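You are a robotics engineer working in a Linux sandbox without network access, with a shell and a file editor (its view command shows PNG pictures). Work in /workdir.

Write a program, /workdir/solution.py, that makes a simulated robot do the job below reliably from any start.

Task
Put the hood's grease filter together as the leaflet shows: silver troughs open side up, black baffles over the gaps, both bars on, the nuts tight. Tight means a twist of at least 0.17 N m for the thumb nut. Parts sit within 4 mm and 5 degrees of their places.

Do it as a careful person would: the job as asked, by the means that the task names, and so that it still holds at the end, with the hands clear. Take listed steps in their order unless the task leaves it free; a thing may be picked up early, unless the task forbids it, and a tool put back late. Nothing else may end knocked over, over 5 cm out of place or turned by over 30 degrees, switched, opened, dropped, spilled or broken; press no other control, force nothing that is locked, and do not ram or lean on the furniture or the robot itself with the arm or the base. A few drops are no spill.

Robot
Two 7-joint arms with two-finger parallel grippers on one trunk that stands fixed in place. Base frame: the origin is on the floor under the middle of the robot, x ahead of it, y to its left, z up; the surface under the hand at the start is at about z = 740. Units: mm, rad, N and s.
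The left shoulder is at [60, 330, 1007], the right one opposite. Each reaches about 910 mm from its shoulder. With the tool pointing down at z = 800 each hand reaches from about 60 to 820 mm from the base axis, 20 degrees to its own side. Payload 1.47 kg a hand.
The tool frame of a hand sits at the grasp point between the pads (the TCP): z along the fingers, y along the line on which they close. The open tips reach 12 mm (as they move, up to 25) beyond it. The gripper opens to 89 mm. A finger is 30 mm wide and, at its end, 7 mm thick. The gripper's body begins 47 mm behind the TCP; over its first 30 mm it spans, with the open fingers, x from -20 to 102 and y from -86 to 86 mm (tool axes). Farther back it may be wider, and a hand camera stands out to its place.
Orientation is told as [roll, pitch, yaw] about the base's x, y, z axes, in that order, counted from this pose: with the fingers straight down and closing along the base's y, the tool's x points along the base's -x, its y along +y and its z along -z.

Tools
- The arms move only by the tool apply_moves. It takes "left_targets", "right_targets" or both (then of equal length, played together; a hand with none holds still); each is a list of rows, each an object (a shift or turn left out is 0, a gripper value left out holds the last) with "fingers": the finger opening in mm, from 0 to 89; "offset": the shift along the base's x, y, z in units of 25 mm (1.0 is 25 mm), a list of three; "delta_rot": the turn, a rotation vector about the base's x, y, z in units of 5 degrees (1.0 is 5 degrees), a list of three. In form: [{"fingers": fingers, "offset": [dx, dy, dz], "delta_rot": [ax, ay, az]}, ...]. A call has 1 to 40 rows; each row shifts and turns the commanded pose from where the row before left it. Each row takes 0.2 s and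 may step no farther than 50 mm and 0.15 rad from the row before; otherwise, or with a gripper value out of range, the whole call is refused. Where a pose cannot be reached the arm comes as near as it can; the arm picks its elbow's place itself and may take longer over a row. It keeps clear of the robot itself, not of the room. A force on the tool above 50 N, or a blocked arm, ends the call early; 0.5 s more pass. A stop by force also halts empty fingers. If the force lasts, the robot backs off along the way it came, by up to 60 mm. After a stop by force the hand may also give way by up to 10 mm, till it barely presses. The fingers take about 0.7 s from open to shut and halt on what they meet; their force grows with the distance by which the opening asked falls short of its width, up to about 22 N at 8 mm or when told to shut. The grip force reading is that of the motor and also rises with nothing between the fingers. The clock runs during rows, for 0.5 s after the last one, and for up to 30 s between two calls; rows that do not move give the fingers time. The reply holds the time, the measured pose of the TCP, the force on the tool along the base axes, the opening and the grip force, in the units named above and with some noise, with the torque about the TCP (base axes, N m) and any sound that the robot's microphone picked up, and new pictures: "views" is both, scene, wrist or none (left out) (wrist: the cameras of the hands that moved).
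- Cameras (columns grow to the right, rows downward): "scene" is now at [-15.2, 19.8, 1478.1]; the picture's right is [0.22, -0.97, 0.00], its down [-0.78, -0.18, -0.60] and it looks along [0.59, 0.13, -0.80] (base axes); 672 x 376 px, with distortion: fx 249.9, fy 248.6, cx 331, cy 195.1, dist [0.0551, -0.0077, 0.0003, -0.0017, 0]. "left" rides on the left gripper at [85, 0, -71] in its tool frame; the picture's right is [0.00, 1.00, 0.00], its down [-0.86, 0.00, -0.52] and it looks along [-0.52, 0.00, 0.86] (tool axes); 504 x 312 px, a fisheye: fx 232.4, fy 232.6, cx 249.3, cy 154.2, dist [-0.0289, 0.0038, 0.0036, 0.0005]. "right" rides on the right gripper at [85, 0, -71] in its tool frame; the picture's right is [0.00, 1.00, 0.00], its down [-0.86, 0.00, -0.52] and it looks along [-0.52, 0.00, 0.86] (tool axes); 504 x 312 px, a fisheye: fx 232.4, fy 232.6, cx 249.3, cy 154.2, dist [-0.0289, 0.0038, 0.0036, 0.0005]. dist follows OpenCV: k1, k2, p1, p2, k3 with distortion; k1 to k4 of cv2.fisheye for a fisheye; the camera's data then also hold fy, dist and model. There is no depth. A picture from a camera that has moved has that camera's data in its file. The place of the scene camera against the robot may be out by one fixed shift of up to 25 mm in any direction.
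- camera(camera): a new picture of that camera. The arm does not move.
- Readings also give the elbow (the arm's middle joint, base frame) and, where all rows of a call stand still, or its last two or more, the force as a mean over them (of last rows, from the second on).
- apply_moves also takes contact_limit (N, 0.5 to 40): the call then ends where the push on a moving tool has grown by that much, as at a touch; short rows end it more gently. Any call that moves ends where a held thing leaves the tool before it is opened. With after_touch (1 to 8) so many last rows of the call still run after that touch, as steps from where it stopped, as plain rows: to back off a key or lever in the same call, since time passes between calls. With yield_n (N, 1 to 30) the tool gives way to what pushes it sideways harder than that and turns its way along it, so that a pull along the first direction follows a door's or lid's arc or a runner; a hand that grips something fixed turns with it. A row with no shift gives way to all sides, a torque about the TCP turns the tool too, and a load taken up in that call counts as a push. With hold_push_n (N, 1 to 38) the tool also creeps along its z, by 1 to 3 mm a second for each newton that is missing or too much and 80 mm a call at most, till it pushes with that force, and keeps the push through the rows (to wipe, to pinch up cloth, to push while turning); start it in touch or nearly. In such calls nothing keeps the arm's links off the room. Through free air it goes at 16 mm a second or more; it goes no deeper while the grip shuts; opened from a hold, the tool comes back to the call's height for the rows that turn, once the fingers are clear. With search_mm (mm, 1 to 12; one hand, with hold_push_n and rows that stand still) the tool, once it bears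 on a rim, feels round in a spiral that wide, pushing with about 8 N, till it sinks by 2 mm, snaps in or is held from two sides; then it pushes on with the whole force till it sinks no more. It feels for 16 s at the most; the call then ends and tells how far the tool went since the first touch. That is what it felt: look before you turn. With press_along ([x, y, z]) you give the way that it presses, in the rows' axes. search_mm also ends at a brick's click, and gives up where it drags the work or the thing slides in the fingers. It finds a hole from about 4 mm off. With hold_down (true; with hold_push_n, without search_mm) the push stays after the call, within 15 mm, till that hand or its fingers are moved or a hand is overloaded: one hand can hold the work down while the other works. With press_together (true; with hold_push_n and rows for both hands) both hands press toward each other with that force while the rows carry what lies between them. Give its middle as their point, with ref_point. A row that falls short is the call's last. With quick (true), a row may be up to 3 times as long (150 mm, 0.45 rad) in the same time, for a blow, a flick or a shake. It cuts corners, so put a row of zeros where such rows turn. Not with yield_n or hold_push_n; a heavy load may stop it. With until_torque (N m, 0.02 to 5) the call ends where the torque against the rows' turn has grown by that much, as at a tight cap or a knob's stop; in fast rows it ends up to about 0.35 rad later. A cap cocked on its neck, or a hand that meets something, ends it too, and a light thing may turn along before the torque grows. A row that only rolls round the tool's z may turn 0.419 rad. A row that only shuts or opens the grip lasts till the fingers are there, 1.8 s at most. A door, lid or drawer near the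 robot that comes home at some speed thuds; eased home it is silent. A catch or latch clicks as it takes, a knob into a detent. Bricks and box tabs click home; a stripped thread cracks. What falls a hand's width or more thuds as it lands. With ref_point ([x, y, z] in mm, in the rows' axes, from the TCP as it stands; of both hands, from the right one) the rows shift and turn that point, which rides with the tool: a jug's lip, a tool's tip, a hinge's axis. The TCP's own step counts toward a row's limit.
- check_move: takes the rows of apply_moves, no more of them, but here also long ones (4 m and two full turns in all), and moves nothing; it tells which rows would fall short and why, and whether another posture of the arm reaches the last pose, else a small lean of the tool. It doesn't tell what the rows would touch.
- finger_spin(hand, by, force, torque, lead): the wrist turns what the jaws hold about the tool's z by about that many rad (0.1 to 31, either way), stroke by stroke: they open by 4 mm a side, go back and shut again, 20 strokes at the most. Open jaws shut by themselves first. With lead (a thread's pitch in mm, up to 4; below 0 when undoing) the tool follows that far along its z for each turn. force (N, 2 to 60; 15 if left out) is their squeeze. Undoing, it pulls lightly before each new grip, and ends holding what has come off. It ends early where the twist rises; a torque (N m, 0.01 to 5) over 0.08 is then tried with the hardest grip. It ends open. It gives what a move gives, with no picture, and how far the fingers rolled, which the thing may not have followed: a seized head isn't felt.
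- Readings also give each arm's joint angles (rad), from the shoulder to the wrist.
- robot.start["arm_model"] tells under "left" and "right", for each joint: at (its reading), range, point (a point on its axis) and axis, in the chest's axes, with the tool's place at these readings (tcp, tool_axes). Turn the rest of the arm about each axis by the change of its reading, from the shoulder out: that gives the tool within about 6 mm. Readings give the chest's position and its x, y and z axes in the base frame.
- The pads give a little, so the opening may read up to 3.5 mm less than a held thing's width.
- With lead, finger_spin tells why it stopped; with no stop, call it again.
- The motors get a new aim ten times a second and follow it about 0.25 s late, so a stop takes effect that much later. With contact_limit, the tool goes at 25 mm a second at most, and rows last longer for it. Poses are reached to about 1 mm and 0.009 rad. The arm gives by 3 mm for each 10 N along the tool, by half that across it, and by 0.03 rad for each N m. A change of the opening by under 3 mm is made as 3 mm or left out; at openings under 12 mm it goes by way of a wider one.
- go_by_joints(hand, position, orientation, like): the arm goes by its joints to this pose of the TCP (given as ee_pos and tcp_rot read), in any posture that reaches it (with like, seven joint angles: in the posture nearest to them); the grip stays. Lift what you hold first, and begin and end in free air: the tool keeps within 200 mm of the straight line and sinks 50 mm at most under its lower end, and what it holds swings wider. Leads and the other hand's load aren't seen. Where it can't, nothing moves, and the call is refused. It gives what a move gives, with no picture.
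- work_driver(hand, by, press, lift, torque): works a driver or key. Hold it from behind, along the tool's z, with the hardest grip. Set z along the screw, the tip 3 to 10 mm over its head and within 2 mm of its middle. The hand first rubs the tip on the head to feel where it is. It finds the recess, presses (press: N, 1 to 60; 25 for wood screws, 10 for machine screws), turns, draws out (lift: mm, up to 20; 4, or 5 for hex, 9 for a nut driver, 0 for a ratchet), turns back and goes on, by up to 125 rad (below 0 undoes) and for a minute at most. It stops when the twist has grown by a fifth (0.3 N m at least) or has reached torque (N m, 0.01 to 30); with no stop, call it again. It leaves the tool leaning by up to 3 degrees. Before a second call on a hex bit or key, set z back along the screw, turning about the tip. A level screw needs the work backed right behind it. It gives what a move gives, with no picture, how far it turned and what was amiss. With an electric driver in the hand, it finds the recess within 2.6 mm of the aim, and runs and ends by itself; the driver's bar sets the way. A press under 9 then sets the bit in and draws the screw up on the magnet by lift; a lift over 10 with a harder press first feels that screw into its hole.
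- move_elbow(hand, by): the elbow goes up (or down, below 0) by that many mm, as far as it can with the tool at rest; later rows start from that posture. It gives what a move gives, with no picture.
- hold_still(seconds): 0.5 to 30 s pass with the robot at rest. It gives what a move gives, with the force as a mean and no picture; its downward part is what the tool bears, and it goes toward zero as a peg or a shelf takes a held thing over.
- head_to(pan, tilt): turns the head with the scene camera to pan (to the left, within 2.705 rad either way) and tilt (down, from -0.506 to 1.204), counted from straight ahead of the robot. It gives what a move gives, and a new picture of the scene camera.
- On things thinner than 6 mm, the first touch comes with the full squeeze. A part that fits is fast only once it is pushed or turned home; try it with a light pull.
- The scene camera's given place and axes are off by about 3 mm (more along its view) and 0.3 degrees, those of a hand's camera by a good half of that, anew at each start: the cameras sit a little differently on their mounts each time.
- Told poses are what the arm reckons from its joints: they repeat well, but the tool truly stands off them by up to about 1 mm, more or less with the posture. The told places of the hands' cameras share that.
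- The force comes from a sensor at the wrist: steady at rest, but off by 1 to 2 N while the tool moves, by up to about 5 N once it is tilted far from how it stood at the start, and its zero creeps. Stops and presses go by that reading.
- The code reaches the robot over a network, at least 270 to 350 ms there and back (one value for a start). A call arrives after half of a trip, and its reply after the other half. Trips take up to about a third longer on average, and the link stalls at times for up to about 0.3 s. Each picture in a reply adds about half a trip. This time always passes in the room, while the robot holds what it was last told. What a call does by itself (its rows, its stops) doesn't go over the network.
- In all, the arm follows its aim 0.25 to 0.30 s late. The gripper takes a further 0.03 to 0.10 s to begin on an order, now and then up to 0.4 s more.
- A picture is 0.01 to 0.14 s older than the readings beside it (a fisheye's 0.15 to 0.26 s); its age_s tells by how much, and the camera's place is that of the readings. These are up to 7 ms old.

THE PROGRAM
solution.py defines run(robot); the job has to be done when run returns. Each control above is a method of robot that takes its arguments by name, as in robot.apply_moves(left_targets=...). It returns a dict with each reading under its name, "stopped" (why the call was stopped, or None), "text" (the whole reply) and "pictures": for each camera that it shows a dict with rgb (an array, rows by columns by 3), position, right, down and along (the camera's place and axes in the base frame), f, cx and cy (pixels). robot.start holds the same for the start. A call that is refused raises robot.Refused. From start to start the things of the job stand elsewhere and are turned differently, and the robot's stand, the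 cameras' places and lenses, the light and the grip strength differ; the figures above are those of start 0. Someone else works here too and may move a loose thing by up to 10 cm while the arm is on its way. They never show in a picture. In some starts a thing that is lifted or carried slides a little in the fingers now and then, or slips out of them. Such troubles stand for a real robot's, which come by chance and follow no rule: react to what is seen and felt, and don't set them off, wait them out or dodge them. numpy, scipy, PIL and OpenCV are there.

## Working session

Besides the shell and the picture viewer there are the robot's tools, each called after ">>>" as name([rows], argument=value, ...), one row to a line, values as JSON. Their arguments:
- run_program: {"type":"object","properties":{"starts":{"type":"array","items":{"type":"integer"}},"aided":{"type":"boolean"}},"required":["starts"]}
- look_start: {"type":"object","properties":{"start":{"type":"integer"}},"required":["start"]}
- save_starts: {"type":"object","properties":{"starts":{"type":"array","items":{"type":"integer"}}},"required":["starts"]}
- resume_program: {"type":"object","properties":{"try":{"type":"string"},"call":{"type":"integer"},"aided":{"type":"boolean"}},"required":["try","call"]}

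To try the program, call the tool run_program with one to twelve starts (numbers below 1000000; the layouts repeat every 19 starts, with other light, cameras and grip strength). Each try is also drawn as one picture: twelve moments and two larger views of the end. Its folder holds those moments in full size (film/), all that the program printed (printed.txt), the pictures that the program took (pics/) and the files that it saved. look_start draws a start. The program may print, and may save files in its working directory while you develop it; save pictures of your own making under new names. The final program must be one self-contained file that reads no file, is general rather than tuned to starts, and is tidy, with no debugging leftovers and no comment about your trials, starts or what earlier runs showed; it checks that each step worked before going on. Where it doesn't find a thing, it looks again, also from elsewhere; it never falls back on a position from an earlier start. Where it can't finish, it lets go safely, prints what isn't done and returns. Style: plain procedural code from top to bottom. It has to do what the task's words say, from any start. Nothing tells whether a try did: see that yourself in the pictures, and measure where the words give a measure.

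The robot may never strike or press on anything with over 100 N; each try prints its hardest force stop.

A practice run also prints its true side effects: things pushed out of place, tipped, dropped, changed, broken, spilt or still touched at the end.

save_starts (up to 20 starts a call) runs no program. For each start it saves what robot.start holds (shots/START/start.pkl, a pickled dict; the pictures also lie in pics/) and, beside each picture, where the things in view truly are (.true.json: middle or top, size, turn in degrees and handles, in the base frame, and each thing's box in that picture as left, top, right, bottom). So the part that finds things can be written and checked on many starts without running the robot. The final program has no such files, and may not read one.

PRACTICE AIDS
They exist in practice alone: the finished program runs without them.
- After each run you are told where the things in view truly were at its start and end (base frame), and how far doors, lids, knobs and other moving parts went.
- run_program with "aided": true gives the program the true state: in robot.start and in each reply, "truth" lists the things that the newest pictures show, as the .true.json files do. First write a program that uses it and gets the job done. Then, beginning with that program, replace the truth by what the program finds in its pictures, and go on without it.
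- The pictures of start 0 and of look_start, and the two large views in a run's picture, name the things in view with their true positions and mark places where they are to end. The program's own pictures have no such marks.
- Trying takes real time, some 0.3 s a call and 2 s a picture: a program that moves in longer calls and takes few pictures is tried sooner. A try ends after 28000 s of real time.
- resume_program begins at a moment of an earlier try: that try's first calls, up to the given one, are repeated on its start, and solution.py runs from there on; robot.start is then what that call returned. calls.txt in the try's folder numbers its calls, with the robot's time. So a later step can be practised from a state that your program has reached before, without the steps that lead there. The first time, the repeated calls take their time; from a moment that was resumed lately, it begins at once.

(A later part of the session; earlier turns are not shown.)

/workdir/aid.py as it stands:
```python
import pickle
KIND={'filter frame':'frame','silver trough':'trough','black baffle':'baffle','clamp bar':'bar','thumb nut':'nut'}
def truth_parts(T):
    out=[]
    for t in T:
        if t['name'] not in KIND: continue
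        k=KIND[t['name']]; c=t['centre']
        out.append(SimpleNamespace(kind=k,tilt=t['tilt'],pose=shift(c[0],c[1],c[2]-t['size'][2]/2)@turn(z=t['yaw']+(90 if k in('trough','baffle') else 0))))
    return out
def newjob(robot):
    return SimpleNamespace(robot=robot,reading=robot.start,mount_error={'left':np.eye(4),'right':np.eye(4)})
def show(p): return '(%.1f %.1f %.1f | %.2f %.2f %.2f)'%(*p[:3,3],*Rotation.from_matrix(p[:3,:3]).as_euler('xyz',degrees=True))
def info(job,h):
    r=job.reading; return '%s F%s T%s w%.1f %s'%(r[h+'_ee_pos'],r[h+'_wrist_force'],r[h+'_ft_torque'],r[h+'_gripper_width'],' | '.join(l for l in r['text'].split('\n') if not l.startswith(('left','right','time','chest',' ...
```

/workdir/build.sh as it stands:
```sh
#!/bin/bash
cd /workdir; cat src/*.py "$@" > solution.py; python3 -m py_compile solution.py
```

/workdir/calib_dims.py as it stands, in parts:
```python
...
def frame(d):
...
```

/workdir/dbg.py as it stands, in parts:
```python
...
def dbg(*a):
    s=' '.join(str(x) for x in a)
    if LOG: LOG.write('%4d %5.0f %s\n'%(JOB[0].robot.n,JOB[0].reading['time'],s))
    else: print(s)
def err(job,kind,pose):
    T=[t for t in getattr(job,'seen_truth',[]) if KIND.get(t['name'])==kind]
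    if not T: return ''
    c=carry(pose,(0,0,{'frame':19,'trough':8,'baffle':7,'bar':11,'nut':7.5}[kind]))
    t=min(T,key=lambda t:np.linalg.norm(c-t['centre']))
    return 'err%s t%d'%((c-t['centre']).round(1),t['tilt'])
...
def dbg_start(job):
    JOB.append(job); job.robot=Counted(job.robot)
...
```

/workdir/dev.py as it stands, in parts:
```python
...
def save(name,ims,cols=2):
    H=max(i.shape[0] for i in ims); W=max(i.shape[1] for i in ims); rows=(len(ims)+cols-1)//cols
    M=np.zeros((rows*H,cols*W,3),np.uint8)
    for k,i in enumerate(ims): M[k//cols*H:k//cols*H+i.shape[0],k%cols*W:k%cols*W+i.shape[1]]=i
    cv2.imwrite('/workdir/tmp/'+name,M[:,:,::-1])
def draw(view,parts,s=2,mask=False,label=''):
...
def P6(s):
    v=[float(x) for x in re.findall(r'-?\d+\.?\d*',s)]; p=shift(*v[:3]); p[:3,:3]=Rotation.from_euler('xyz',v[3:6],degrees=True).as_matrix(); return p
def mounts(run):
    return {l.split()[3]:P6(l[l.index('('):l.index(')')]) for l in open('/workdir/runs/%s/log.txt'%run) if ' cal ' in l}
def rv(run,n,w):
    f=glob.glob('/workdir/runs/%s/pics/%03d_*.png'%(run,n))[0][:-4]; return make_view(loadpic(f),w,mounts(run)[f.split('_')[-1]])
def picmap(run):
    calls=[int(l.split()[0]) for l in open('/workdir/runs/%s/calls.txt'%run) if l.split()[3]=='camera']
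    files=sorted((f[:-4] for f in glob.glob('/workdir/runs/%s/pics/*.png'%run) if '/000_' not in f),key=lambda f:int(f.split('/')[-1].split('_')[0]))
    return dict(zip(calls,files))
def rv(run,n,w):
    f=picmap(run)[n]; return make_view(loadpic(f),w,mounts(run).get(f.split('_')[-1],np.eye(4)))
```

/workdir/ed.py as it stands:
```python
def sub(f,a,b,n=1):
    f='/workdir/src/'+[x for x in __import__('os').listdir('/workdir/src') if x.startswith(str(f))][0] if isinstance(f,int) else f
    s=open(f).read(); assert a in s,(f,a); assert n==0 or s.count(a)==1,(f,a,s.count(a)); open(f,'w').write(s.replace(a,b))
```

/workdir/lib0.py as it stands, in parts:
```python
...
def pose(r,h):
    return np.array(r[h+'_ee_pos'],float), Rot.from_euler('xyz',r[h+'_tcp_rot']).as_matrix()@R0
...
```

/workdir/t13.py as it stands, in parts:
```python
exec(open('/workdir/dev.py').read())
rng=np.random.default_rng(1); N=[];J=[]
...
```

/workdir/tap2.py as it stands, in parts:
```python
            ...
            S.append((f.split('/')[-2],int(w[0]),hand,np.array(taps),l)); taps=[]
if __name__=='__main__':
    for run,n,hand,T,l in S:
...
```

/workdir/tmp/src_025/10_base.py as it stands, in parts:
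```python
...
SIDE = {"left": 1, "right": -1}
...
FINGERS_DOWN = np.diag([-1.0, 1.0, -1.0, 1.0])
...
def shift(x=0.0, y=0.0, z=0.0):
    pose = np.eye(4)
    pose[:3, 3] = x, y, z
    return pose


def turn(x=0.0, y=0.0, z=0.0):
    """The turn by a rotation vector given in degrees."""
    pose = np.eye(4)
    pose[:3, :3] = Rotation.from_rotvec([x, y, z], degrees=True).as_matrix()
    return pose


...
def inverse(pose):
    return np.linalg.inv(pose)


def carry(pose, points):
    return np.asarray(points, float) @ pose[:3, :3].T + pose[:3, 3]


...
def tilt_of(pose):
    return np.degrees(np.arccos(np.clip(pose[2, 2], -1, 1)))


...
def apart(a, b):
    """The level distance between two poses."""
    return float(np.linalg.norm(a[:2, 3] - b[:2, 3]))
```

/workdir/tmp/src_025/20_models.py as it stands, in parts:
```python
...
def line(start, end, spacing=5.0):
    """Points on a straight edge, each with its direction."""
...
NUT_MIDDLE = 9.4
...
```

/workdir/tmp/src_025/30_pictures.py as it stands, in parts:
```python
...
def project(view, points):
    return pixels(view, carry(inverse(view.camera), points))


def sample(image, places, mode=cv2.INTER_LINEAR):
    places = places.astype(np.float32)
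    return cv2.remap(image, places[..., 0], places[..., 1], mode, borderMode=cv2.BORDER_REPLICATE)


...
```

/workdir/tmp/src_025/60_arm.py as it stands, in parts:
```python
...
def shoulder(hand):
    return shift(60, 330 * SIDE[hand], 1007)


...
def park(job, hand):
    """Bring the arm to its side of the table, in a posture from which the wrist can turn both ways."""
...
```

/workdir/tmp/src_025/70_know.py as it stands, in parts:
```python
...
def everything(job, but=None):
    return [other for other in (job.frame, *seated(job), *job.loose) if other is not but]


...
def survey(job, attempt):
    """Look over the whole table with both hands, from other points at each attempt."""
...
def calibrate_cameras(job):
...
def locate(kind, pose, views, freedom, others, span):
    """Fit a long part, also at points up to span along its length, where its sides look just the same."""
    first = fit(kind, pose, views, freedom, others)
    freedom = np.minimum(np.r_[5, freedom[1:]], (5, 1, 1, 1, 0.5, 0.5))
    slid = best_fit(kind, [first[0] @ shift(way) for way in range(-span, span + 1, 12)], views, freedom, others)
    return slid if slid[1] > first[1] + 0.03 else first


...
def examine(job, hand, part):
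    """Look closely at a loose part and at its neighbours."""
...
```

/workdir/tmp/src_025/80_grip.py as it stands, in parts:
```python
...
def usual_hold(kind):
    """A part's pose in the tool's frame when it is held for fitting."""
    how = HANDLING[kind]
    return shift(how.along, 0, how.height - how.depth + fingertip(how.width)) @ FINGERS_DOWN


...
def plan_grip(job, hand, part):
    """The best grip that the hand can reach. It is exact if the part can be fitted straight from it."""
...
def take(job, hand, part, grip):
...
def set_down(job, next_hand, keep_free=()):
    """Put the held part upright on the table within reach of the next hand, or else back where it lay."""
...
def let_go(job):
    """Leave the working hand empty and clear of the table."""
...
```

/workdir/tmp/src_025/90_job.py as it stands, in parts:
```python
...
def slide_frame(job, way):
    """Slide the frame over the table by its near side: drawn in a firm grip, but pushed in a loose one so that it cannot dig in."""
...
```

```bash
cd /workdir && tail -22 runs/025_start57/log.txt | grep -v " aim " | cut -c1-200; grep -h -B4 " slid " runs/025_*/log.txt | grep -E "near|slid" | cut -c1-140
```

```text
 677  1652    tap [0. 0.] 774.5 True [0.7, -0.2, -0.6] -1.0
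 678  1715    spin [522.8, -38.0, 802.1] F[0.9, -0.4, -0.7] T[0.06, 0.14, -0.01] w37.7 fingers rolled: 20.071 | strokes: 7
 679  1776    spin [523.3, -39.1, 800.7] F[1.0, -0.7, -0.8] T[0.1, 0.15, -0.01] w37.7 fingers rolled: 15.708 | strokes: 6
 680  1799    spin [523.4, -39.5, 800.6] F[0.8, -0.5, -0.8] T[0.08, 0.13, -0.01] w36.7 fingers rolled: 2.304 | strokes: 3 | stopped: the twist at the wrist rose to the torque asked for
 687  1814    frame (600.9 89.1 740.1 | -0.00 0.01 93.00) 0.83 err[-0.1  0.1  0.1] t0
 687  1814    seat nut 2 (-0.5 -0.5 -0.4 | -0.06 -0.49 0.00) 0.73
 693  1826    frame (604.6 89.7 740.3 | -0.00 -0.00 93.00) 0.82 err[3.6 0.7 0.3] t0
 693  1826    seat nut 0 (-0.7 0.8 1.7 | -2.09 -0.06 0.00) 0.83
 693  1826    seat nut 1 (0.8 1.9 -1.0 | -1.02 1.75 -0.02) 0.82
 693  1826    seat nut 2 (-0.3 2.5 -0.1 | -0.23 1.12 -0.00) 0.76
 693  1826    seat nut 3 (-0.1 -0.1 -0.9 | -0.05 0.36 -0.00) 0.91
 697  1831    frame (602.3 89.8 740.0 | 0.00 -0.00 92.77) 0.75 err[1.3 0.8 0. ] t0
 698  1831    grip w12/24 room 3.9 shallow 0.0 exact 0 cost 4.8
 700  1834    near (517.4 85.7 798.1 | 0.00 0.00 92.77) seen 0.90 27.8
 700  1834 SETBACK the frame is no longer where it was | [517.4, 85.5, 852.8] F[0.3, 0.1, -0.4] T[0.03, 0.04, 0.0] w24.7 
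 700  1834    truth [('frame', [601.0, 89.0, 759.0], 93.0, 0), ('trough', [601.0, 89.0, 752.0], 93.0, 0), ('baffle', [603.0, 64.0, 757.0], -87.0, 0), ('baffle', [601.0, 113.0, 757.0], 93.0, 0), ('bar'
 723  1872 stock frame (601.9 89.2 740.0 | -0.00 -0.00 92.47) 0.91 ['0.91', '0.82', '0.81'] leaflet [855.  94.] 0.98 3
 723  1872     trough 
 723  1872     baffle 
 723  1872     bar 
 723  1872     nut 
  45    86    near (449.0 -11.2 775.7 | 0.00 0.00 99.48) seen 0.83 0.3
  49    93    slid [-13.59461681  -6.33927393   0.        ] [435.6, -17.9, 775.2] F[1.9, 0.0, 0.0] T[0.0, 0.04, 0.1] w4.8 
 665  1885    near (429.3 -27.3 775.7 | 0.00 0.00 -79.64) seen 0.87 0.7
 672  1896    slid [ 2.06050562e+01  1.32143907e+01 -2.68905491e-04] [447.1, -14.9, 774.7] F[-5.4, -1.0, 1.2] T[-0.16, 0.07, -0.05] w8.8 
  45    92    near (527.8 48.4 775.7 | 0.00 0.00 73.45) seen 0.73 0.9
  49   104    slid [-86.51355263  24.80736202   0.        ] [440.8, 73.3, 775.3] F[1.6, -0.5, 0.9] T[0.3, -0.12, 0.0] w4.9 
 603  1610    near (440.0 73.8 775.7 | 0.00 0.00 72.76) seen 0.82 0.8
 608  1622    slid [ 8.82311385e+01 -2.41379536e+01 -5.88828840e-04] [524.8, 50.6, 774.3] F[-5.0, 2.6, 3.3] T[-0.08, 0.27, -0.03] w9.3 
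  45    88    near (589.0 104.2 776.3 | 0.00 0.00 96.46) seen 0.77 0.8
  51   101    slid [-89.50697058  -9.40756169   0.        ] [499.1, 95.3, 776.3] F[0.8, 0.7, 0.4] T[-0.1, -0.33, 0.05] w22.0 
 654  1737    near (500.1 73.2 798.1 | 0.00 0.00 96.62) seen 0.83 0.6
 661  1752    slid [ 9.51629021e+01  6.93510462e+00 -6.64370499e-04] [594.4, 79.4, 797.2] F[-4.8, 1.0, 1.2] T[-0.22, 0.08, -0.03] w16.0 
  45    89    near (499.3 17.6 775.7 | 0.00 0.00 99.60) seen 0.72 0.3
  50   101    slid [-73.86058148 -13.02361333   0.        ] [424.9, 4.4, 775.6] F[1.8, 0.9, 0.1] T[-0.15, 0.0, 0.01] w4.7 
 671  1763    near (428.3 -6.0 775.7 | 0.00 0.00 -80.34) seen 0.84 0.6
 678  1777    slid [7.13105517e+01 2.29352744e+01 4.64005141e-03] [498.3, 16.3, 774.4] F[-4.3, 0.0, 0.3] T[-0.13, 0.01, -0.07] w8.8 
  45    96    near (456.2 45.0 775.7 | 0.00 0.00 95.06) seen 0.80 0.6
  51   107    slid [-34.80826634  -3.65849621   0.        ] [421.2, 41.2, 774.8] F[1.6, 0.8, 0.2] T[-0.47, -0.07, 0.06] w4.8 
 610  1676    near (414.5 35.8 775.7 | 0.00 0.00 -84.64) seen 0.77 0.6
 616  1687    slid [ 4.15991391e+01  8.41591759e+00 -7.07664883e-04] [453.4, 44.5, 774.2] F[-4.1, -1.1, 0.4] T[-0.05, 0.15, -0.09] w8.7 
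  45    91    near (488.5 -13.3 775.7 | 0.00 0.00 96.66) seen 0.74 0.3
  51   104    slid [-50.   0.   0.] [439.2, -13.5, 775.5] F[2.2, 0.5, 0.1] T[-0.34, 0.03, 0.03] w4.8 
 671  1937    near (438.3 -13.2 775.7 | 0.00 0.00 96.14) seen 0.87 1.0
 676  1948    slid [4.95818976e+01 9.55405454e-01 8.87879615e-04] [484.3, -13.2, 774.6] F[-5.4, -0.7, 1.8] T[0.03, 0.05, -0.01] w8.8 
  45    87    near (481.5 26.9 775.7 | 0.00 0.00 88.90) seen 0.68 0.3
  49    96    slid [-35.   0.   0.] [446.2, 27.1, 775.1] F[1.5, 1.4, 3.1] T[0.27, -0.04, 0.15] w4.8 
 653  1719    near (445.7 17.7 775.7 | 0.00 0.00 90.22) seen 0.77 1.3
 660  1731    slid [ 3.63692529e+01  5.96353870e+00 -8.57161097e-04] [478.2, 22.5, 774.5] F[-4.9, -0.5, 1.5] T[-0.03, 0.23, -0.04] w8.8 
  45    91    near (568.3 63.7 776.3 | 0.00 0.00 92.16) seen 0.77 0.7
  51   103    slid [-44.93832906   2.35511803   0.        ] [524.2, 66.2, 776.5] F[1.4, 0.9, 0.1] T[0.08, -0.22, 0.1] w22.0 
 583  1646    near (524.2 45.2 798.1 | 0.00 0.00 91.81) seen 0.88 0.7
 590  1659    slid [ 4.83415378e+01 -4.77732629e+00 -6.13124565e-04] [570.9, 39.8, 796.5] F[-4.4, 0.2, 1.0] T[0.07, 0.14, 0.06] w15.9 
  45    88    near (522.4 107.4 776.3 | 0.00 0.00 92.88) seen 0.79 0.4
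  51    98    slid [-15.   0.   0.] [507.8, 107.0, 776.4] F[1.6, 0.2, 0.2] T[-0.09, 0.15, 0.03] w22.1 
```

```bash
cd /workdir && grep -E " laid | stir |seat (trough|baffle|bar)|hold" runs/025_start41/log.txt | cut -c1-130 | head -70 | awk '{printf "%s %s %s %s %s %s %s %s\n",$1,$3,$4,$5,$6,$7,$8,$9}' | grep -v seat | head -60
```

```text
72 hold (-15.2 0.1 27.8 | 0.02 -0.43
76 laid -0.4 [592.7, 178.1, 771.6] F[0.6, 0.6,
95 hold (-15.1 0.0 27.2 | 0.02 -0.54
97 laid -0.3 [598.1, 130.4, 771.2] F[-0.3, 0.2,
116 hold (-15.2 0.1 28.3 | 0.01 -0.43
120 laid 18.7 [603.2, 82.5, 791.0] F[-0.1, 0.1,
121 stir -1.1 [603.9, 82.7, 771.2] F[0.1, 0.5,
161 hold (-14.7 0.1 31.3 | 0.01 0.35
163 laid -0.4 [608.3, 35.5, 774.8] F[0.1, 0.6,
202 hold (-14.5 0.1 28.2 | 0.01 -0.55
204 laid -0.4 [613.5, -11.6, 771.7] F[0.5, 0.6,
231 hold (-15.5 -0.0 28.0 | -0.01 0.26
235 laid -1.2 [613.2, 14.1, 776.7] F[0.1, -0.3,
256 hold (-15.9 -0.0 34.8 | -0.01 1.98
260 laid -1.0 [608.6, 60.9, 782.9] F[0.1, -0.3,
303 hold (-15.2 0.1 28.2 | 0.01 -0.21
305 laid -0.8 [594.5, 154.6, 777.8] F[-0.4, 1.2,
340 hold (-15.3 -0.1 30.9 | -0.01 -0.26
344 laid 8.2 [603.0, 108.8, 789.7] F[-0.2, -0.5,
345 stir -3.3 [602.3, 107.5, 778.0] F[-0.3, -0.3,
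370 hold (-0.4 0.1 32.3 | 0.02 0.08
374 laid 14.1 [672.1, 90.6, 810.5] F[0.7, 0.7,
375 stir 2.1 [671.7, 91.1, 798.5] F[1.4, 1.5,
398 hold (-6.6 0.1 30.9 | -0.02 0.06
402 laid 15.3 [503.0, 79.0, 810.4] F[0.3, 0.2,
403 stir 15.1 [502.9, 78.7, 810.2] F[0.4, -0.4,
404 stir 14.8 [503.1, 78.1, 809.9] F[0.7, -1.0,
407 hold (-5.5 0.1 29.6 | -0.02 -0.35
410 laid 17.1 [503.6, 77.4, 810.7] F[0.4, 0.1,
411 stir 16.2 [503.9, 77.8, 809.8] F[0.8, 0.8,
412 stir 15.9 [503.2, 77.5, 809.5] F[0.4, -0.3,
415 hold (-4.6 0.1 29.6 | -0.02 -0.42
417 laid 16.0 [504.3, 76.2, 809.6] F[0.3, -0.1,
418 stir 15.8 [504.0, 75.7, 809.4] F[0.7, 0.2,
419 stir 15.4 [503.5, 75.7, 809.0] F[0.6, -0.4,
422 hold (-5.3 0.1 29.1 | -0.02 -0.51
426 laid 16.0 [504.0, 77.9, 809.1] F[0.4, 0.0,
427 stir 15.7 [503.7, 76.9, 808.8] F[0.2, -0.7,
428 stir 15.4 [503.2, 76.9, 808.5] F[0.3, -0.8,
431 hold (-3.1 0.0 29.8 | -0.02 -0.66
433 laid 16.5 [504.2, 72.9, 810.3] F[0.4, -0.2,
434 stir 6.5 [504.3, 72.7, 800.3] F[0.9, -2.8,
435 stir 1.7 [504.2, 73.1, 795.5] F[-0.7, -3.0,
466 hold (-1.0 -0.0 29.6 | -0.01 -0.33
503 hold (-1.1 0.0 30.1 | -0.00 0.03
550 hold (-1.0 0.0 29.9 | 0.01 -0.01
624 hold (-1.2 0.0 29.9 | 0.00 -0.21
```

```bash
cd /workdir && cat > t14.py <<'EOF'
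exec(open('/workdir/dev.py').read())
import collections
def frame_events(run):
    L=open('/workdir/runs/%s/log.txt'%run).read().split('\n'); pm=picmap(run); calls=sorted(pm); filled=[]; out=[]; prev=None; kind=None; hold=None
    for i,l in enumerate(L):
        w=l.split()
        if len(w)<4: continue
        if w[2]=='examine': kind=w[4]
        if w[2]=='hold': hold=P6(l[l.index('('):l.index(')')])@FINGERS_DOWN
        if w[2]=='seat' and (w[3],int(w[4])) not in filled: filled.append((w[3],int(w[4])))
        if w[2]=='frame' and 'err[' in l:
            n=int(w[0]); pose=P6(l[l.index('('):l.index(')')]); e=np.array([float(x) for x in re.findall(r'-?\d+\.?\d*',l[l.index('err[')+4:l.index(']')])])
            held=L[i-1].split()[2]=='hold'; nxt=L[i+1].split()[2:4] if len(L[i+1].split())>3 else ['','']
            what=('hold '+kind) if held else ('nutseat' if L[i-1].split()[2]=='spin' else 'over%d'%len(filled))
            out.append(SimpleNamespace(run=run,n=n,what=what,pose=pose,err=e,filled=list(filled),calls=[k for k in calls if k<=n][-(1 if held and kind!='nut' else 2):],hold=hold if held else None,kind=kind,prev=prev,score=float(l[l.index(')')+1:].split()[0])))
            prev=pose
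    return out
RUNS=[d.split('/')[-1] for d in sorted(glob.glob('/workdir/runs/02[45]_*'))]
if __name__=='__main__':
    E=[e for r in RUNS for e in frame_events(r)]
    G=collections.defaultdict(list)
    for e in E: G[e.what].append(np.r_[e.pose[:3,:2].T@e.err,e.err[2],e.score])
    for k in sorted(G):
        a=np.array(G[k]); print(k,len(a),'rms',np.sqrt((a[:,:3]**2).mean(0)).round(2),'max',abs(a[:,:3]).max(0).round(1),'score',a[:,3].min(),np.median(a[:,3]))
EOF
python3 t14.py; cat > t15.py <<'EOF'
exec(open('/workdir/dev.py').read())
run='025_start41'; ims=[]
L=open('/workdir/runs/%s/log.txt'%run).read().split('\n')
for n in (398,431):
    v=rv(run,n,11.5); h=[l for l in L if l.split()[:1]==[str(n)] and ' hold ' in l][0]; hold=P6(h[h.index('('):h.index(')')])@FINGERS_DOWN
    f=[l for l in L if l.split()[:1]==[str(n)] and ' frame ' in l][0]; print(h,f)
    ims.append(draw(v,[('bar',v.tool@hold)],2))
save('m.png',ims,1)
EOF
python3 t15.py; grep -E "^ 3(8[0-9]|9[0-9]) " runs/025_start41/log.txt | grep -v " aim" | cut -c1-150
```

```text
hold baffle 96 rms [0.72 0.74 0.25] max [2.4 1.6 0.7] score 0.73 0.87
hold bar 56 rms [0.73 1.04 0.22] max [2.2 2.7 0.6] score 0.66 0.85
hold nut 97 rms [0.73 0.91 0.3 ] max [2.3 2.5 0.8] score 0.58 0.78
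hold trough 122 rms [0.87 0.97 0.24] max [2.9 2.6 0.7] score 0.65 0.83
nutseat 93 rms [0.68 0.94 0.26] max [1.8 2.3 0.7] score 0.62 0.79
over0 30 rms [0.89 1.09 0.11] max [2.4 2.4 0.3] score 0.7 0.805
over11 24 rms [0.77 1.3  0.25] max [1.8 3.  0.5] score 0.65 0.8
over15 47 rms [0.71 1.02 0.26] max [1.7 3.6 0.5] score 0.6 0.79
over5 26 rms [0.93 1.14 0.16] max [2.2 2.2 0.3] score 0.71 0.84
over9 24 rms [0.75 0.98 0.23] max [2.1 2.5 0.6] score 0.71 0.855
 398   638    hold (-6.6 0.1 30.9 | -0.02 0.06 0.08) 0.83  398   638    frame (588.5 82.2 740.2 | -0.00 -0.00 96.66) 0.79 err[0.5 0.2 0.2] t0
 431   734    hold (-3.1 0.0 29.8 | -0.02 -0.66 0.08) 0.80  431   734    frame (588.6 81.9 740.0 | 0.00 -0.00 96.67) 0.81 err[ 0.6 -0.1 -0. ] t0
 387   621 examine right bar (769.7 -322.7 749.2 | 1.63 0.34 174.29) 0.81 err[-0.3  0.6  1.2] t0
 388   621    grip w12/24 room 2.5 shallow 0.0 exact 1 cost -6.8
 390   624    near (769.8 -322.5 780.6 | 0.00 -0.00 174.37) seen 0.88 0.5
 395   632    shut [769.4, -322.7, 780.2] F[0.8, 0.0, 0.2] T[-0.04, 0.07, 0.02] w12.0 
 398   638    hold (-6.6 0.1 30.9 | -0.02 0.06 0.08) 0.83
 398   638    frame (588.5 82.2 740.2 | -0.00 -0.00 96.66) 0.79 err[0.5 0.2 0.2] t0
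```

View /workdir/tmp/m.png

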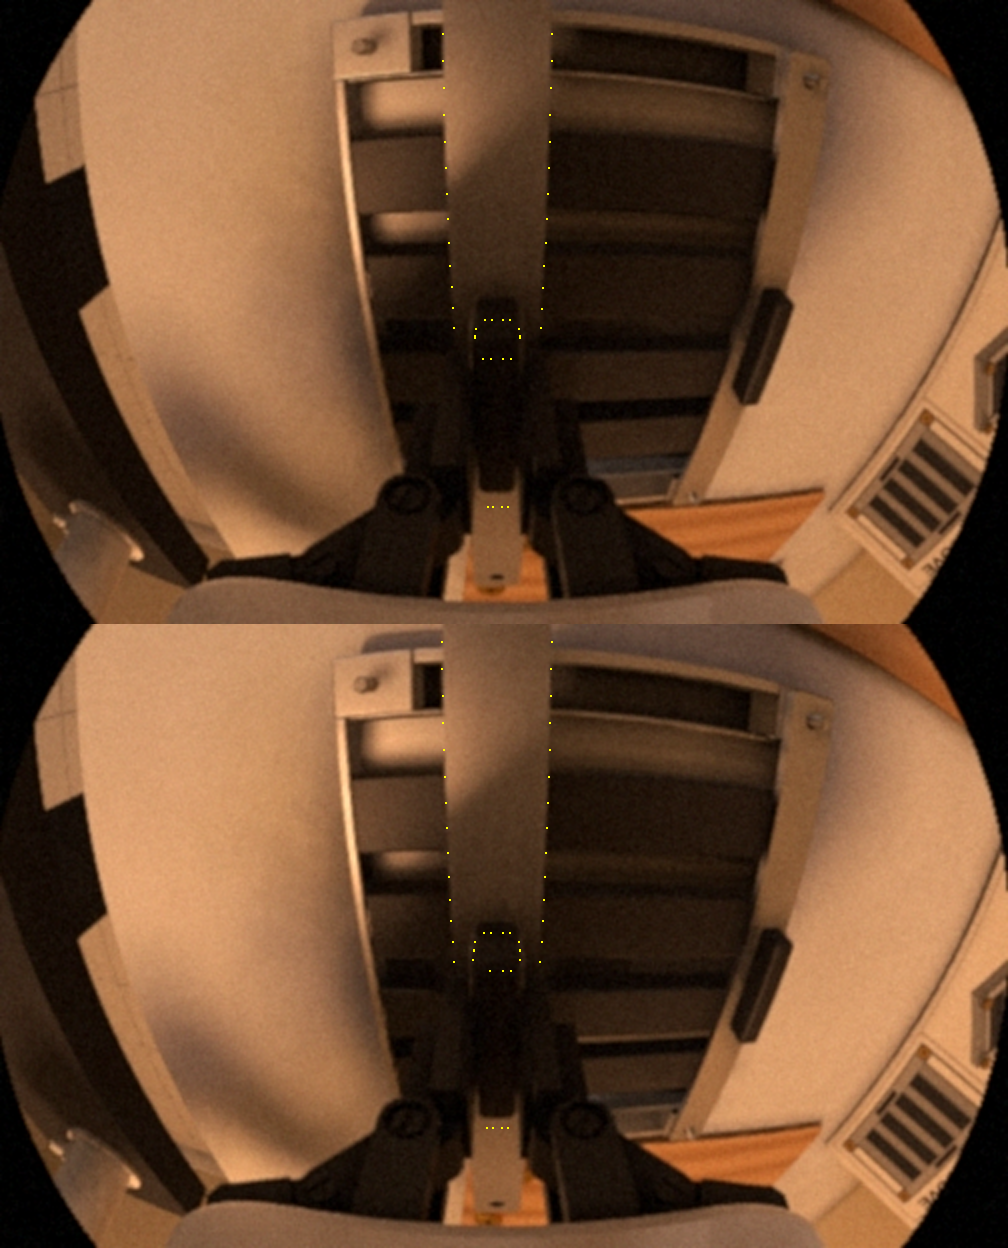

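```bash
cd /workdir && cat > t16.py <<'EOF'
exec(open('/workdir/t14.py').read().split("if __name__")[0])
RUNS=[d.split('/')[-1] for d in sorted(glob.glob('/workdir/runs/02[345]_*'))]
B=[]
for r in RUNS:
    for e in frame_events(r):
        if e.what=='hold bar':
            v=rv(r,e.calls[0],11.5); v=SimpleNamespace(**{**vars(v),'camera':inverse(v.tool)@v.camera})
            h=e.hold.copy(); h[0,3]=0
            # brightness along the bar's middle line, on the camera's side
            side=np.sign((inverse(h)@v.camera)[0,3])
            xs=np.arange(15,45,0.25)
            P=np.array([[(side*x,y,5) for x in xs] for y in (-3,-1.5,0,1.5,3)])
            s=sample(v.log,project(v,carry(h,P))).mean((0,2))
            d=cv2.GaussianBlur(np.gradient(s).astype(np.float32)[None],(0,0),2)[0]
            B.append((r,e.n,e.hold[0,3],xs[d.argmax()]-29.7,d.max()*4,np.sort(d[abs(xs-xs[d.argmax()])>2.5])[-1]*4,e.hold[2,3]))
for b in B:
    if abs(b[2]-b[3])>0.9 or abs(b[2])>2: print(b[0],b[1],'fit %.1f step %.1f strength %.2f next %.2f z %.1f'%b[2:])
a=np.array([b[2:] for b in B]); print(len(a),'median diff',np.median(a[:,0]-a[:,1]),'sd step',a[:,1].std(),'min strength',a[:,2].min(),np.percentile(a[:,3]/a[:,2],[50,90,100]))
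EOF
python3 t16.py
```

```text
023_start13 334 fit 1.0 step -1.9 strength 0.15 next 0.08 z 31.3
023_start4 437 fit -2.2 step -1.9 strength 0.20 next 0.10 z 34.1
023_start8 380 fit -2.2 step -1.9 strength 0.20 next 0.13 z 33.7
024_start10 311 fit 2.5 step 0.1 strength 0.20 next 0.06 z 31.6
024_start14 419 fit 3.0 step 0.1 strength 0.19 next 0.07 z 32.9
024_start16 373 fit -2.1 step -1.9 strength 0.41 next 0.17 z 32.7
024_start7 359 fit 1.3 step -1.2 strength 0.17 next 0.08 z 31.3
024_start7 387 fit -2.0 step -0.9 strength 0.17 next 0.13 z 32.3
025_start39 359 fit -2.1 step -1.7 strength 0.22 next 0.09 z 32.8
025_start41 398 fit -6.6 step -0.4 strength 0.18 next 0.09 z 30.9
025_start41 407 fit -5.5 step 0.1 strength 0.18 next 0.10 z 29.6
025_start41 415 fit -4.6 step -0.4 strength 0.20 next 0.06 z 29.6
025_start41 422 fit -5.3 step -0.2 strength 0.20 next 0.07 z 29.1
025_start41 431 fit -3.1 step -0.2 strength 0.22 next 0.09 z 29.8
025_start42 324 fit -2.8 step -2.2 strength 0.16 next 0.06 z 32.9
025_start42 350 fit -2.1 step -2.4 strength 0.18 next 0.08 z 33.0
025_start42 359 fit -2.1 step -2.4 strength 0.17 next 0.09 z 33.0
025_start46 358 fit 2.9 step -0.4 strength 0.21 next 0.10 z 33.3
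025_start49 327 fit -2.2 step -2.2 strength 0.21 next 0.07 z 33.7
025_start52 345 fit -2.8 step -2.7 strength 0.20 next 0.06 z 32.7
025_start57 419 fit -2.8 step -2.4 strength 0.44 next 0.04 z 33.4
73 median diff 0.09999999999999931 sd step 0.8225311638359537 min strength 0.14903508126735687 [0.37598141 0.6010527  0.73472893]
```

```bash
cd /workdir && cat > t17.py <<'EOF'
exec(open('/workdir/t14.py').read().split("if __name__")[0])
RUNS=[d.split('/')[-1] for d in sorted(glob.glob('/workdir/runs/02[345]_*'))]
V=[]
for r in RUNS:
    L=open('/workdir/runs/%s/log.txt'%r).read().split('\n')
    for e in frame_events(r):
        if e.what=='hold bar':
            v=rv(r,e.calls[0],11.5); v=SimpleNamespace(**{**vars(v),'camera':inverse(v.tool)@v.camera})
            fin=[l for l in L if len(l.split())>3 and l.split()[2] in('laid','stir') and int(l.split()[0])>e.n and float(l.split()[3])<3.5][0]
            hl=[l for l in L if len(l.split())>3 and l.split()[2]=='hold' and int(l.split()[0])<int(fin.split()[0])][-1]
            V.append((r,e.n,v,P6(hl[hl.index('('):hl.index(')')])[2,3]+float(fin.split()[3])))
z=np.array([v[3] for v in V]); print('hold z from touch',z.mean().round(2),z.std().round(2))
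for scale,fr in ((1,(3,0.15,1.5,0.15,0.4,0.1)),(0.4,(3,0.15,1.5,0.15,0.4,0.1)),(0.25,(3,0.15,1.5,0.15,0.4,0.1)),(0.4,(3,0.15,0.5,0.15,0.4,0.1)),(0.25,(3,0.15,0.5,0.15,0.4,0.1))):
  for off in (0,5):
    R=[]
    for r,n,v,zt in V:
        w=SimpleNamespace(**{**vars(v),'log':v.log*scale})
        h,s=locate('bar',shift(off)@usual_hold('bar'),[w],fr,(),12); R.append((h[0,3],h[2,3]-zt,s))
    R=np.array(R); print(scale,fr[2],off,'along pct',np.percentile(R[:,0],[0,5,25,50,75,95,100]).round(1),'z err',R[:,1].mean().round(2),R[:,1].std().round(2),'score',np.percentile(R[:,2],[0,5,50]).round(2))
EOF
python3 t17.py
```

```text
hold z from touch 32.88 1.02
1 1.5 0 along pct [-4.8 -2.3 -1.7 -1.1 -0.5  0.9  3. ] z err -0.02 0.93 score [0.73 0.78 0.86]
1 1.5 5 along pct [-14.6  -7.9  -1.7  -0.6   0.6   3.1   5.9] z err -0.7 1.14 score [0.7  0.75 0.83]
0.4 1.5 0 along pct [-2.7 -2.3 -1.7 -1.1 -0.7  0.2  1.1] z err 0.09 0.86 score [0.62 0.67 0.78]
0.4 1.5 5 along pct [-4.6 -2.3 -1.5 -1.  -0.5  0.3  1.2] z err -0.18 0.91 score [0.61 0.66 0.77]
0.25 1.5 0 along pct [-2.7 -2.2 -1.7 -1.1 -0.6  0.2  1.1] z err 0.09 0.86 score [0.5  0.56 0.7 ]
0.25 1.5 5 along pct [-2.5 -2.1 -1.5 -0.9 -0.5  0.5  2.8] z err -0.1 0.88 score [0.5  0.56 0.7 ]
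0.4 0.5 0 along pct [-2.6 -2.1 -1.6 -1.2 -0.5  0.3  1.4] z err -0.11 0.87 score [0.62 0.67 0.77]
0.4 0.5 5 along pct [-2.4 -1.9 -1.5 -0.8 -0.4  0.5  3. ] z err -0.24 0.87 score [0.62 0.66 0.77]
0.25 0.5 0 along pct [-2.6 -2.  -1.6 -1.  -0.5  0.3  1.4] z err -0.12 0.88 score [0.49 0.56 0.68]
0.25 0.5 5 along pct [-2.4 -2.  -1.5 -0.8 -0.4  0.5  1.5] z err -0.18 0.88 score [0.49 0.57 0.68]
```

```bash
cd /workdir && cat > t18.py <<'EOF'
exec(open('/workdir/t14.py').read().split("if __name__")[0])
RUNS=[d.split('/')[-1] for d in sorted(glob.glob('/workdir/runs/02[345]_*'))]
import collections
G=collections.defaultdict(list)
for r in RUNS:
    L=open('/workdir/runs/%s/log.txt'%r).read().split('\n')
    for e in frame_events(r):
        if e.what in('hold bar','hold trough','hold baffle'):
            ls=[l for l in L if len(l.split())>3 and int(l.split()[0])>e.n and l.split()[2] in('laid','stir','hold','SETBACK')]
            k=[i for i,l in enumerate(ls) if l.split()[2] in('hold','SETBACK')]; ls=ls[:k[0]] if k else ls
            if not ls: continue
            P=[np.array([float(x) for x in re.findall(r'-?\d+\.?\d*',l[l.index('['):l.index(']')])]) for l in ls]
            v=rv(r,e.calls[0],11.5); R=v.tool[:3,:3]
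            ok=float(ls[-1].split()[3])<3.5
            G[e.kind].append((len(ls)-1 if ok else 9,*(R.T@(P[-1]-P[0]))[:2],float(ls[0].split()[3]),e.hold[0,3],e.hold[1,3],'left' in picmap(r)[e.calls[0]]))
for k,a in G.items():
    a=np.array(a); s=a[(a[:,0]>0)&(a[:,0]<9)]
    print(k,len(a),'stirs',collections.Counter(a[:,0]),'shift in stir',s[:,1:3].mean(0).round(2),s[:,1:3].std(0).round(2),'hold',a[:,4:6].mean(0).round(2),'hold when clean',a[a[:,0]==0][:,4].mean().round(2),'when stirred',s[:,4].mean().round(2))
EOF
python3 t18.py
```

```text
trough 171 stirs Counter({np.float64(0.0): 92, np.float64(1.0): 63, np.float64(2.0): 16}) shift in stir [0.12 0.34] [0.55 0.45] hold [-15.22  -0.02] hold when clean -15.19 when stirred -15.24
baffle 131 stirs Counter({np.float64(0.0): 92, np.float64(1.0): 38, np.float64(2.0): 1}) shift in stir [-0.41  0.19] [0.74 0.57] hold [-1.548e+01 -1.000e-02] hold when clean -15.51 when stirred -15.4
bar 73 stirs Counter({np.float64(1.0): 43, np.float64(2.0): 11, np.float64(0.0): 10, np.float64(9.0): 9}) shift in stir [-0.42  0.22] [0.63 0.43] hold [-1.15  0.05] hold when clean -0.66 when stirred -1.0
```

```bash
cd /workdir && python3 - <<'EOF'
from ed import sub
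sub(20,'line((29.7, 0, 5), (29.7, 4.5, 5), 2)','line((29.6, 0, 6.5), (29.6, 4.5, 6.5), 2)')
EOF
sed -i 's/^for scale,fr in .*/for scale,fr in ((0.4,(3,0.15,1.5,0.15,0.4,0.1)),(0.4,(3,0.15,1.0,0.15,0.4,0.1)),(0.33,(3,0.15,1.0,0.15,0.4,0.1))):/; s/for off in (0,5)/for off in (0,5,-5)/' t17.py; python3 t17.py
```

```text
hold z from touch 32.88 1.02
0.4 1.5 0 along pct [-1.6 -1.2 -0.7 -0.1  0.3  1.   1.9] z err -0.29 0.87 score [0.62 0.67 0.78]
0.4 1.5 5 along pct [-1.5 -1.1 -0.5  0.1  0.5  1.1  1.9] z err -0.44 0.87 score [0.62 0.67 0.78]
0.4 1.5 -5 along pct [-3.  -1.4 -0.8 -0.2  0.2  0.9  1.7] z err -0.16 0.88 score [0.62 0.67 0.78]
0.4 1.0 0 along pct [-2.8 -1.3 -0.7 -0.1  0.3  1.   1.9] z err -0.28 0.87 score [0.61 0.67 0.78]
0.4 1.0 5 along pct [-1.4 -1.1 -0.5  0.   0.5  1.1  1.9] z err -0.41 0.86 score [0.61 0.67 0.78]
0.4 1.0 -5 along pct [-1.7 -1.3 -0.8 -0.2  0.2  0.9  1.7] z err -0.19 0.86 score [0.61 0.67 0.78]
0.33 1.0 0 along pct [-1.6 -1.2 -0.7 -0.1  0.3  1.   1.9] z err -0.3 0.86 score [0.57 0.63 0.75]
0.33 1.0 5 along pct [-1.5 -1.1 -0.5  0.   0.5  1.1  2. ] z err -0.41 0.86 score [0.57 0.64 0.75]
0.33 1.0 -5 along pct [-1.7 -1.3 -0.8 -0.2  0.2  0.9  1.9] z err -0.2 0.86 score [0.57 0.63 0.76]
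```

```bash
cd /workdir && python3 - <<'EOF'
from ed import sub
sub(30,'''np.array([picture["cx"], picture["cy"]]),
''','''np.array([picture["cx"], picture["cy"]]),
                           faint=0.02,
''')
sub(40,'(middle ** 2 + 0.02 ** 2)','(middle ** 2 + view.faint ** 2)')
sub(90,'''    riding = [SimpleNamespace(**{**vars(view), "camera": inverse(view.tool) @ view.camera}) for view in views]
''','''    riding = [copy(view) for view in views]
    for view in riding:
        view.camera = inverse(view.tool) @ view.camera
        if held.kind == "bar":
            view.faint = 0.05  # its black handle lies in the hand's shadow, where grain looks like faint edges
''')
sub(10,'from itertools import islice','from copy import copy\nfrom itertools import islice')
sub(80,'''        pose, score = locate(part.kind, part.pose, [view], (2, 1.5, 0.5, 0.5, 0.3, 0.7), everything(job, but=part), 48)
''','''        span = 0 if part.kind == "frame" else 48
        pose, score = locate(part.kind, part.pose, [view], (2, 1.5, 0.5, 0.5, 0.3, 0.7), everything(job, but=part), span)
''')
sub(90,'''    job.home = job.home or job.frame.pose[:3, 3].tolist()
''','''    if job.home is None:
        job.home = job.frame.pose
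''')
sub(90,'''    if job.home:
        way, job.home = job.home - job.frame.pose[:3, 3], None
        slide_frame(job, way)
''','''    if job.home is not None and apart(job.home, job.frame.pose) > 20:
        slide_frame(job, (job.home - job.frame.pose)[:3, 3])
''')
EOF
grep -h " examine " runs/02[2345]_*/log.txt | awk '{t=substr($NF,2)+0; b=(t<3)?0:(t<10)?5:(t<30)?20:(t<70)?45:(t<110)?90:(t<160)?140:180; print $5,b}' | sort -k1,1 -k2,2n | uniq -c
echo; for f in runs/02[345]_*/log.txt; do grep -h -A1 "SETBACK.*left the tool" $f | head -0; awk -v f=$f '/ examine /{k=$5} /SETBACK.*(left the tool|slipped|shifted)/{match($0,/\| \[[^]]*\]/); print k, substr($0,RSTART+2,RLENGTH), prev} {prev=$3}' $f; done
```

```text
    174 baffle 0
     68 bar 0
    155 nut 0
      8 nut 20
     21 nut 45
     14 nut 90
      7 nut 140
      7 nut 180
    250 trough 0
      5 trough 5
      8 trough 20

trough [625.9, -24.9, 824.5] F hold
trough [594.5, 299.9, 823.7] F shut
baffle [710.4, -124.4, 830.2] F shut
nut [500.2, -336.6, 827.9] F shut
baffle [780.2, -129.2, 827.8] F shut
trough [543.5, 273.2, 824.1] F shut
trough [382.1, 30.6, 824.7] F shut
nut [452.8, -292.6, 829.5] F shut
trough [664.9, 341.4, 823.5] F shut
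baffle [728.3, -138.5, 828.4] F shut
trough [439.7, 179.6, 823.9] F shut
baffle [722.7, -125.5, 823.8] F shut
nut [616.8, -269.5, 826.5] F shut
trough [677.7, 315.1, 823.5] F shut
baffle [686.3, -220.2, 825.9] F shut
trough [684.9, 302.2, 822.6] F shut
nut [472.4, -231.0, 824.0] F shut
nut [684.5, 96.8, 833.8] F hold
trough [398.8, 234.8, 822.9] F shut
trough [399.0, 233.4, 824.9] F shut
nut [558.2, -99.5, 821.5] F shut
```

```bash
cd /workdir && cat > exp11.py <<'EOF'


def run(robot):
    job = SimpleNamespace(robot=robot, reading=robot.start, hand=None, held=None, frame=None, leaflet=None, loose=[], filled=[],
                          doubts=[], calibrated=set(), checked=set(), home=None,
                          mount_error={hand: np.eye(4) for hand in SIDE}, white={hand: 0.0 for hand in SIDE})
    dbg_start(job)
    park(job, "left"); park(job, "right")
    survey(job, 0); job.calibrated.add('left'); calibrate_cameras(job)
    hand='right'; phase=0; seq=[]
    part=min((p for p in job.loose if p.kind=='nut'),key=lambda p:apart(p.pose,shoulder(hand)))
    for k in range(12):
        try:
            examine(job,hand,part); seq.append(round(tilt_of(part.pose)))
            if phase==0 and tilt_of(part.pose)>168: phase=1
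            if phase==1 and part.flat: break
            if phase==0:
                part.pose=part.pose@shift(z=NUT_MIDDLE)@turn(x=180)@shift(z=-NUT_MIDDLE); part.flat=False
            grip=plan_grip(job,hand,part)
            if not grip: seq.append('nogrip'); break
            take(job,hand,part,grip); set_down(job,hand); part=job.loose[-1]
        except Setback as e:
            seq.append(str(e)); dbg('SETBACK',e); let_go(job); old=part.pose; survey(job,k)
            part=min((p for p in job.loose if p.kind=='nut'),key=lambda p:apart(p.pose,old))
    print(seq)
EOF
./build.sh aid.py dbg.py exp11.py
```

```text
(no output)
```

>>> run_program(starts=[12,16,17], aided=true)

```text
start 12: the program ran to its end; ended at 193 s after 94 calls; force stops 0; side effects: none; picture: runs/026_start12/film.png
truly, at the start (base frame, mm): filter frame middle [564.0, 42.0, 759.0], turned -93.0 degrees; silver trough middle [492.0, 319.0, 756.0], turned -1.0 degrees; silver trough middle [552.0, 318.0, 756.0], turned -1.0 degrees; silver trough middle [629.0, 322.0, 756.0], turned -1.0 degrees; silver trough middle [672.0, 315.0, 756.0], turned -1.0 degrees; silver trough middle [732.0, 313.0, 756.0], turned -1.0 degrees; black baffle middle [565.0, -235.0, 755.0], turned 0.0 degrees; black baffle middle [625.0, -235.0, 755.0], turned 0.0 degrees; black baffle middle [685.0, -235.0, 755.0], turned 0.0 degrees; black baffle middle [745.0, -235.0, 755.0], turned 0.0 degrees; clamp bar middle [620.0, 454.0, 759.0], turned -1.0 degrees; clamp bar middle [656.0, -372.0, 759.0], turned -177.0 degrees; thumb nut middle [476.0, -132.0, 755.0], turned 176.0 degrees; thumb nut middle [522.0, -165.0, 755.0], turned 97.0 degrees; thumb nut middle [505.0, -265.0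, 755.0], turned -90.0 degrees; thumb nut middle [490.0, -210.0, 755.0], turned -110.0 degrees
truly, at the end (base frame, mm): filter frame middle [564.0, 42.0, 759.0], turned -93.0 degrees; silver trough middle [492.0, 319.0, 756.0], turned -1.0 degrees; silver trough middle [552.0, 318.0, 756.0], turned -1.0 degrees; silver trough middle [629.0, 322.0, 756.0], turned -1.0 degrees; silver trough middle [672.0, 315.0, 756.0], turned -1.0 degrees; silver trough middle [732.0, 313.0, 756.0], turned -1.0 degrees; black baffle middle [565.0, -235.0, 755.0], turned 0.0 degrees; black baffle middle [625.0, -235.0, 755.0], turned 0.0 degrees; black baffle middle [685.0, -235.0, 755.0], turned 0.0 degrees; black baffle middle [745.0, -235.0, 755.0], turned 0.0 degrees; clamp bar middle [620.0, 454.0, 759.0], turned -1.0 degrees; clamp bar middle [656.0, -372.0, 759.0], turned -177.0 degrees; thumb nut middle [476.0, -132.0, 755.0], turned 176.0 degrees; thumb nut middle [522.0, -165.0, 755.0], turned 97.0 degrees; thumb nut middle [505.0, -265.0, 755.0], turned -90.0 degrees; thumb nut middle [406.0, 42.0, 747.0], turned -35.0 degrees
[0, 88, 179, 0]

start 16: the program ran to its end; ended at 235 s after 109 calls; force stops 0; side effects: none; picture: runs/026_start16/film.png
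truly, at the start (base frame, mm): filter frame middle [572.0, 47.0, 759.0], turned -97.0 degrees; silver trough middle [460.0, 413.0, 753.0], turned 179.0 degrees; silver trough middle [565.0, 315.0, 756.0], turned 0.0 degrees; silver trough middle [625.0, 315.0, 756.0], turned 0.0 degrees; silver trough middle [685.0, 315.0, 756.0], turned 0.0 degrees; silver trough middle [745.0, 315.0, 756.0], turned 0.0 degrees; black baffle middle [546.0, -231.0, 755.0], turned -1.0 degrees; black baffle middle [606.0, -231.0, 755.0], turned -1.0 degrees; black baffle middle [666.0, -232.0, 755.0], turned -1.0 degrees; black baffle middle [726.0, -233.0, 755.0], turned -1.0 degrees; clamp bar middle [630.0, 453.0, 759.0], turned 0.0 degrees; clamp bar middle [609.0, -369.0, 759.0], turned -1.0 degrees; thumb nut middle [487.0, -150.0, 755.0], turned -91.0 degrees; thumb nut middle [461.0, -197.0, 755.0], turned -168.0 degrees; thumb nut middle [486.0, -260.0, 755.0], turned -91.0 degrees; thumb nut middle [467.0, -326.0, 755.0], turned -112.0 degrees
truly, at the end (base frame, mm): filter frame middle [572.0, 47.0, 759.0], turned -97.0 degrees; silver trough middle [460.0, 413.0, 753.0], turned 179.0 degrees; silver trough middle [565.0, 315.0, 756.0], turned 0.0 degrees; silver trough middle [625.0, 315.0, 756.0], turned 0.0 degrees; silver trough middle [685.0, 315.0, 756.0], turned 0.0 degrees; silver trough middle [745.0, 315.0, 756.0], turned 0.0 degrees; black baffle middle [546.0, -231.0, 755.0], turned -1.0 degrees; black baffle middle [606.0, -231.0, 755.0], turned -1.0 degrees; black baffle middle [666.0, -232.0, 755.0], turned -1.0 degrees; black baffle middle [726.0, -233.0, 755.0], turned -1.0 degrees; clamp bar middle [630.0, 453.0, 759.0], turned 0.0 degrees;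 clamp bar middle [609.0, -369.0, 759.0], turned -1.0 degrees; thumb nut middle [487.0, -150.0, 755.0], turned -91.0 degrees; thumb nut middle [461.0, -197.0, 755.0], turned -168.0 degrees; thumb nut middle [486.0, -260.0, 755.0], turned -91.0 degrees; thumb nut middle [413.0, 47.0, 747.0], turned -45.0 degrees
[0, 90, 179, 89, 0]

start 17: the program ran to its end; ended at 200 s after 97 calls; force stops 0; side effects: none; picture: runs/026_start17/film.png
truly, at the start (base frame, mm): filter frame middle [640.0, 140.0, 759.0], turned -90.0 degrees; silver trough middle [517.0, 396.0, 756.0], turned -150.0 degrees; silver trough middle [615.0, 415.0, 756.0], turned 0.0 degrees; silver trough middle [662.0, 397.0, 756.0], turned -178.0 degrees; silver trough middle [735.0, 415.0, 756.0], turned 0.0 degrees; silver trough middle [795.0, 415.0, 756.0], turned 0.0 degrees; black baffle middle [601.0, -137.0, 755.0], turned -2.0 degrees; black baffle middle [661.0, -139.0, 755.0], turned -2.0 degrees; black baffle middle [721.0, -141.0, 755.0], turned -2.0 degrees; black baffle middle [781.0, -143.0, 755.0], turned -2.0 degrees; clamp bar middle [680.0, 553.0, 759.0], turned 0.0 degrees; clamp bar middle [661.0, -277.0, 759.0], turned -2.0 degrees; thumb nut middle [539.0, -32.0, 755.0], turned -92.0 degrees; thumb nut middle [537.0, -93.0, 755.0], turned 9.0 degrees; thumb nut middle [509.0, -173.0, 755.0], turned 122.0 degrees; thumb nut middle [517.0, -220.0, 755.0], turned 88.0 degrees
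truly, at the end (base frame, mm): filter frame middle [640.0, 140.0, 759.0], turned -90.0 degrees; silver trough middle [517.0, 396.0, 756.0], turned -150.0 degrees; silver trough middle [615.0, 415.0, 756.0], turned 0.0 degrees; silver trough middle [662.0, 397.0, 756.0], turned -178.0 degrees; silver trough middle [735.0, 415.0, 756.0], turned 0.0 degrees; silver trough middle [795.0, 415.0, 756.0], turned 0.0 degrees; black baffle middle [601.0, -137.0, 755.0], turned -2.0 degrees; black baffle middle [661.0, -139.0, 755.0], turned -2.0 degrees; black baffle middle [721.0, -141.0, 755.0], turned -2.0 degrees; black baffle middle [781.0, -143.0, 755.0], turned -2.0 degrees; clamp bar middle [680.0, 553.0, 759.0], turned 0.0 degrees; clamp bar middle [661.0, -277.0, 759.0], turned -2.0 degrees; thumb nut middle [539.0, -32.0, 755.0], turned -92.0 degrees; thumb nut middle [537.0, -93.0, 755.0], turned 9.0 degrees; thumb nut middle [509.0, -173.0, 755.0], turned 122.0 degrees; thumb nut middle [533.0, -2.0, 754.0], turned 164.0 degrees
[0, 89, 'the nut could not be set down', 103, 'nogrip']
```

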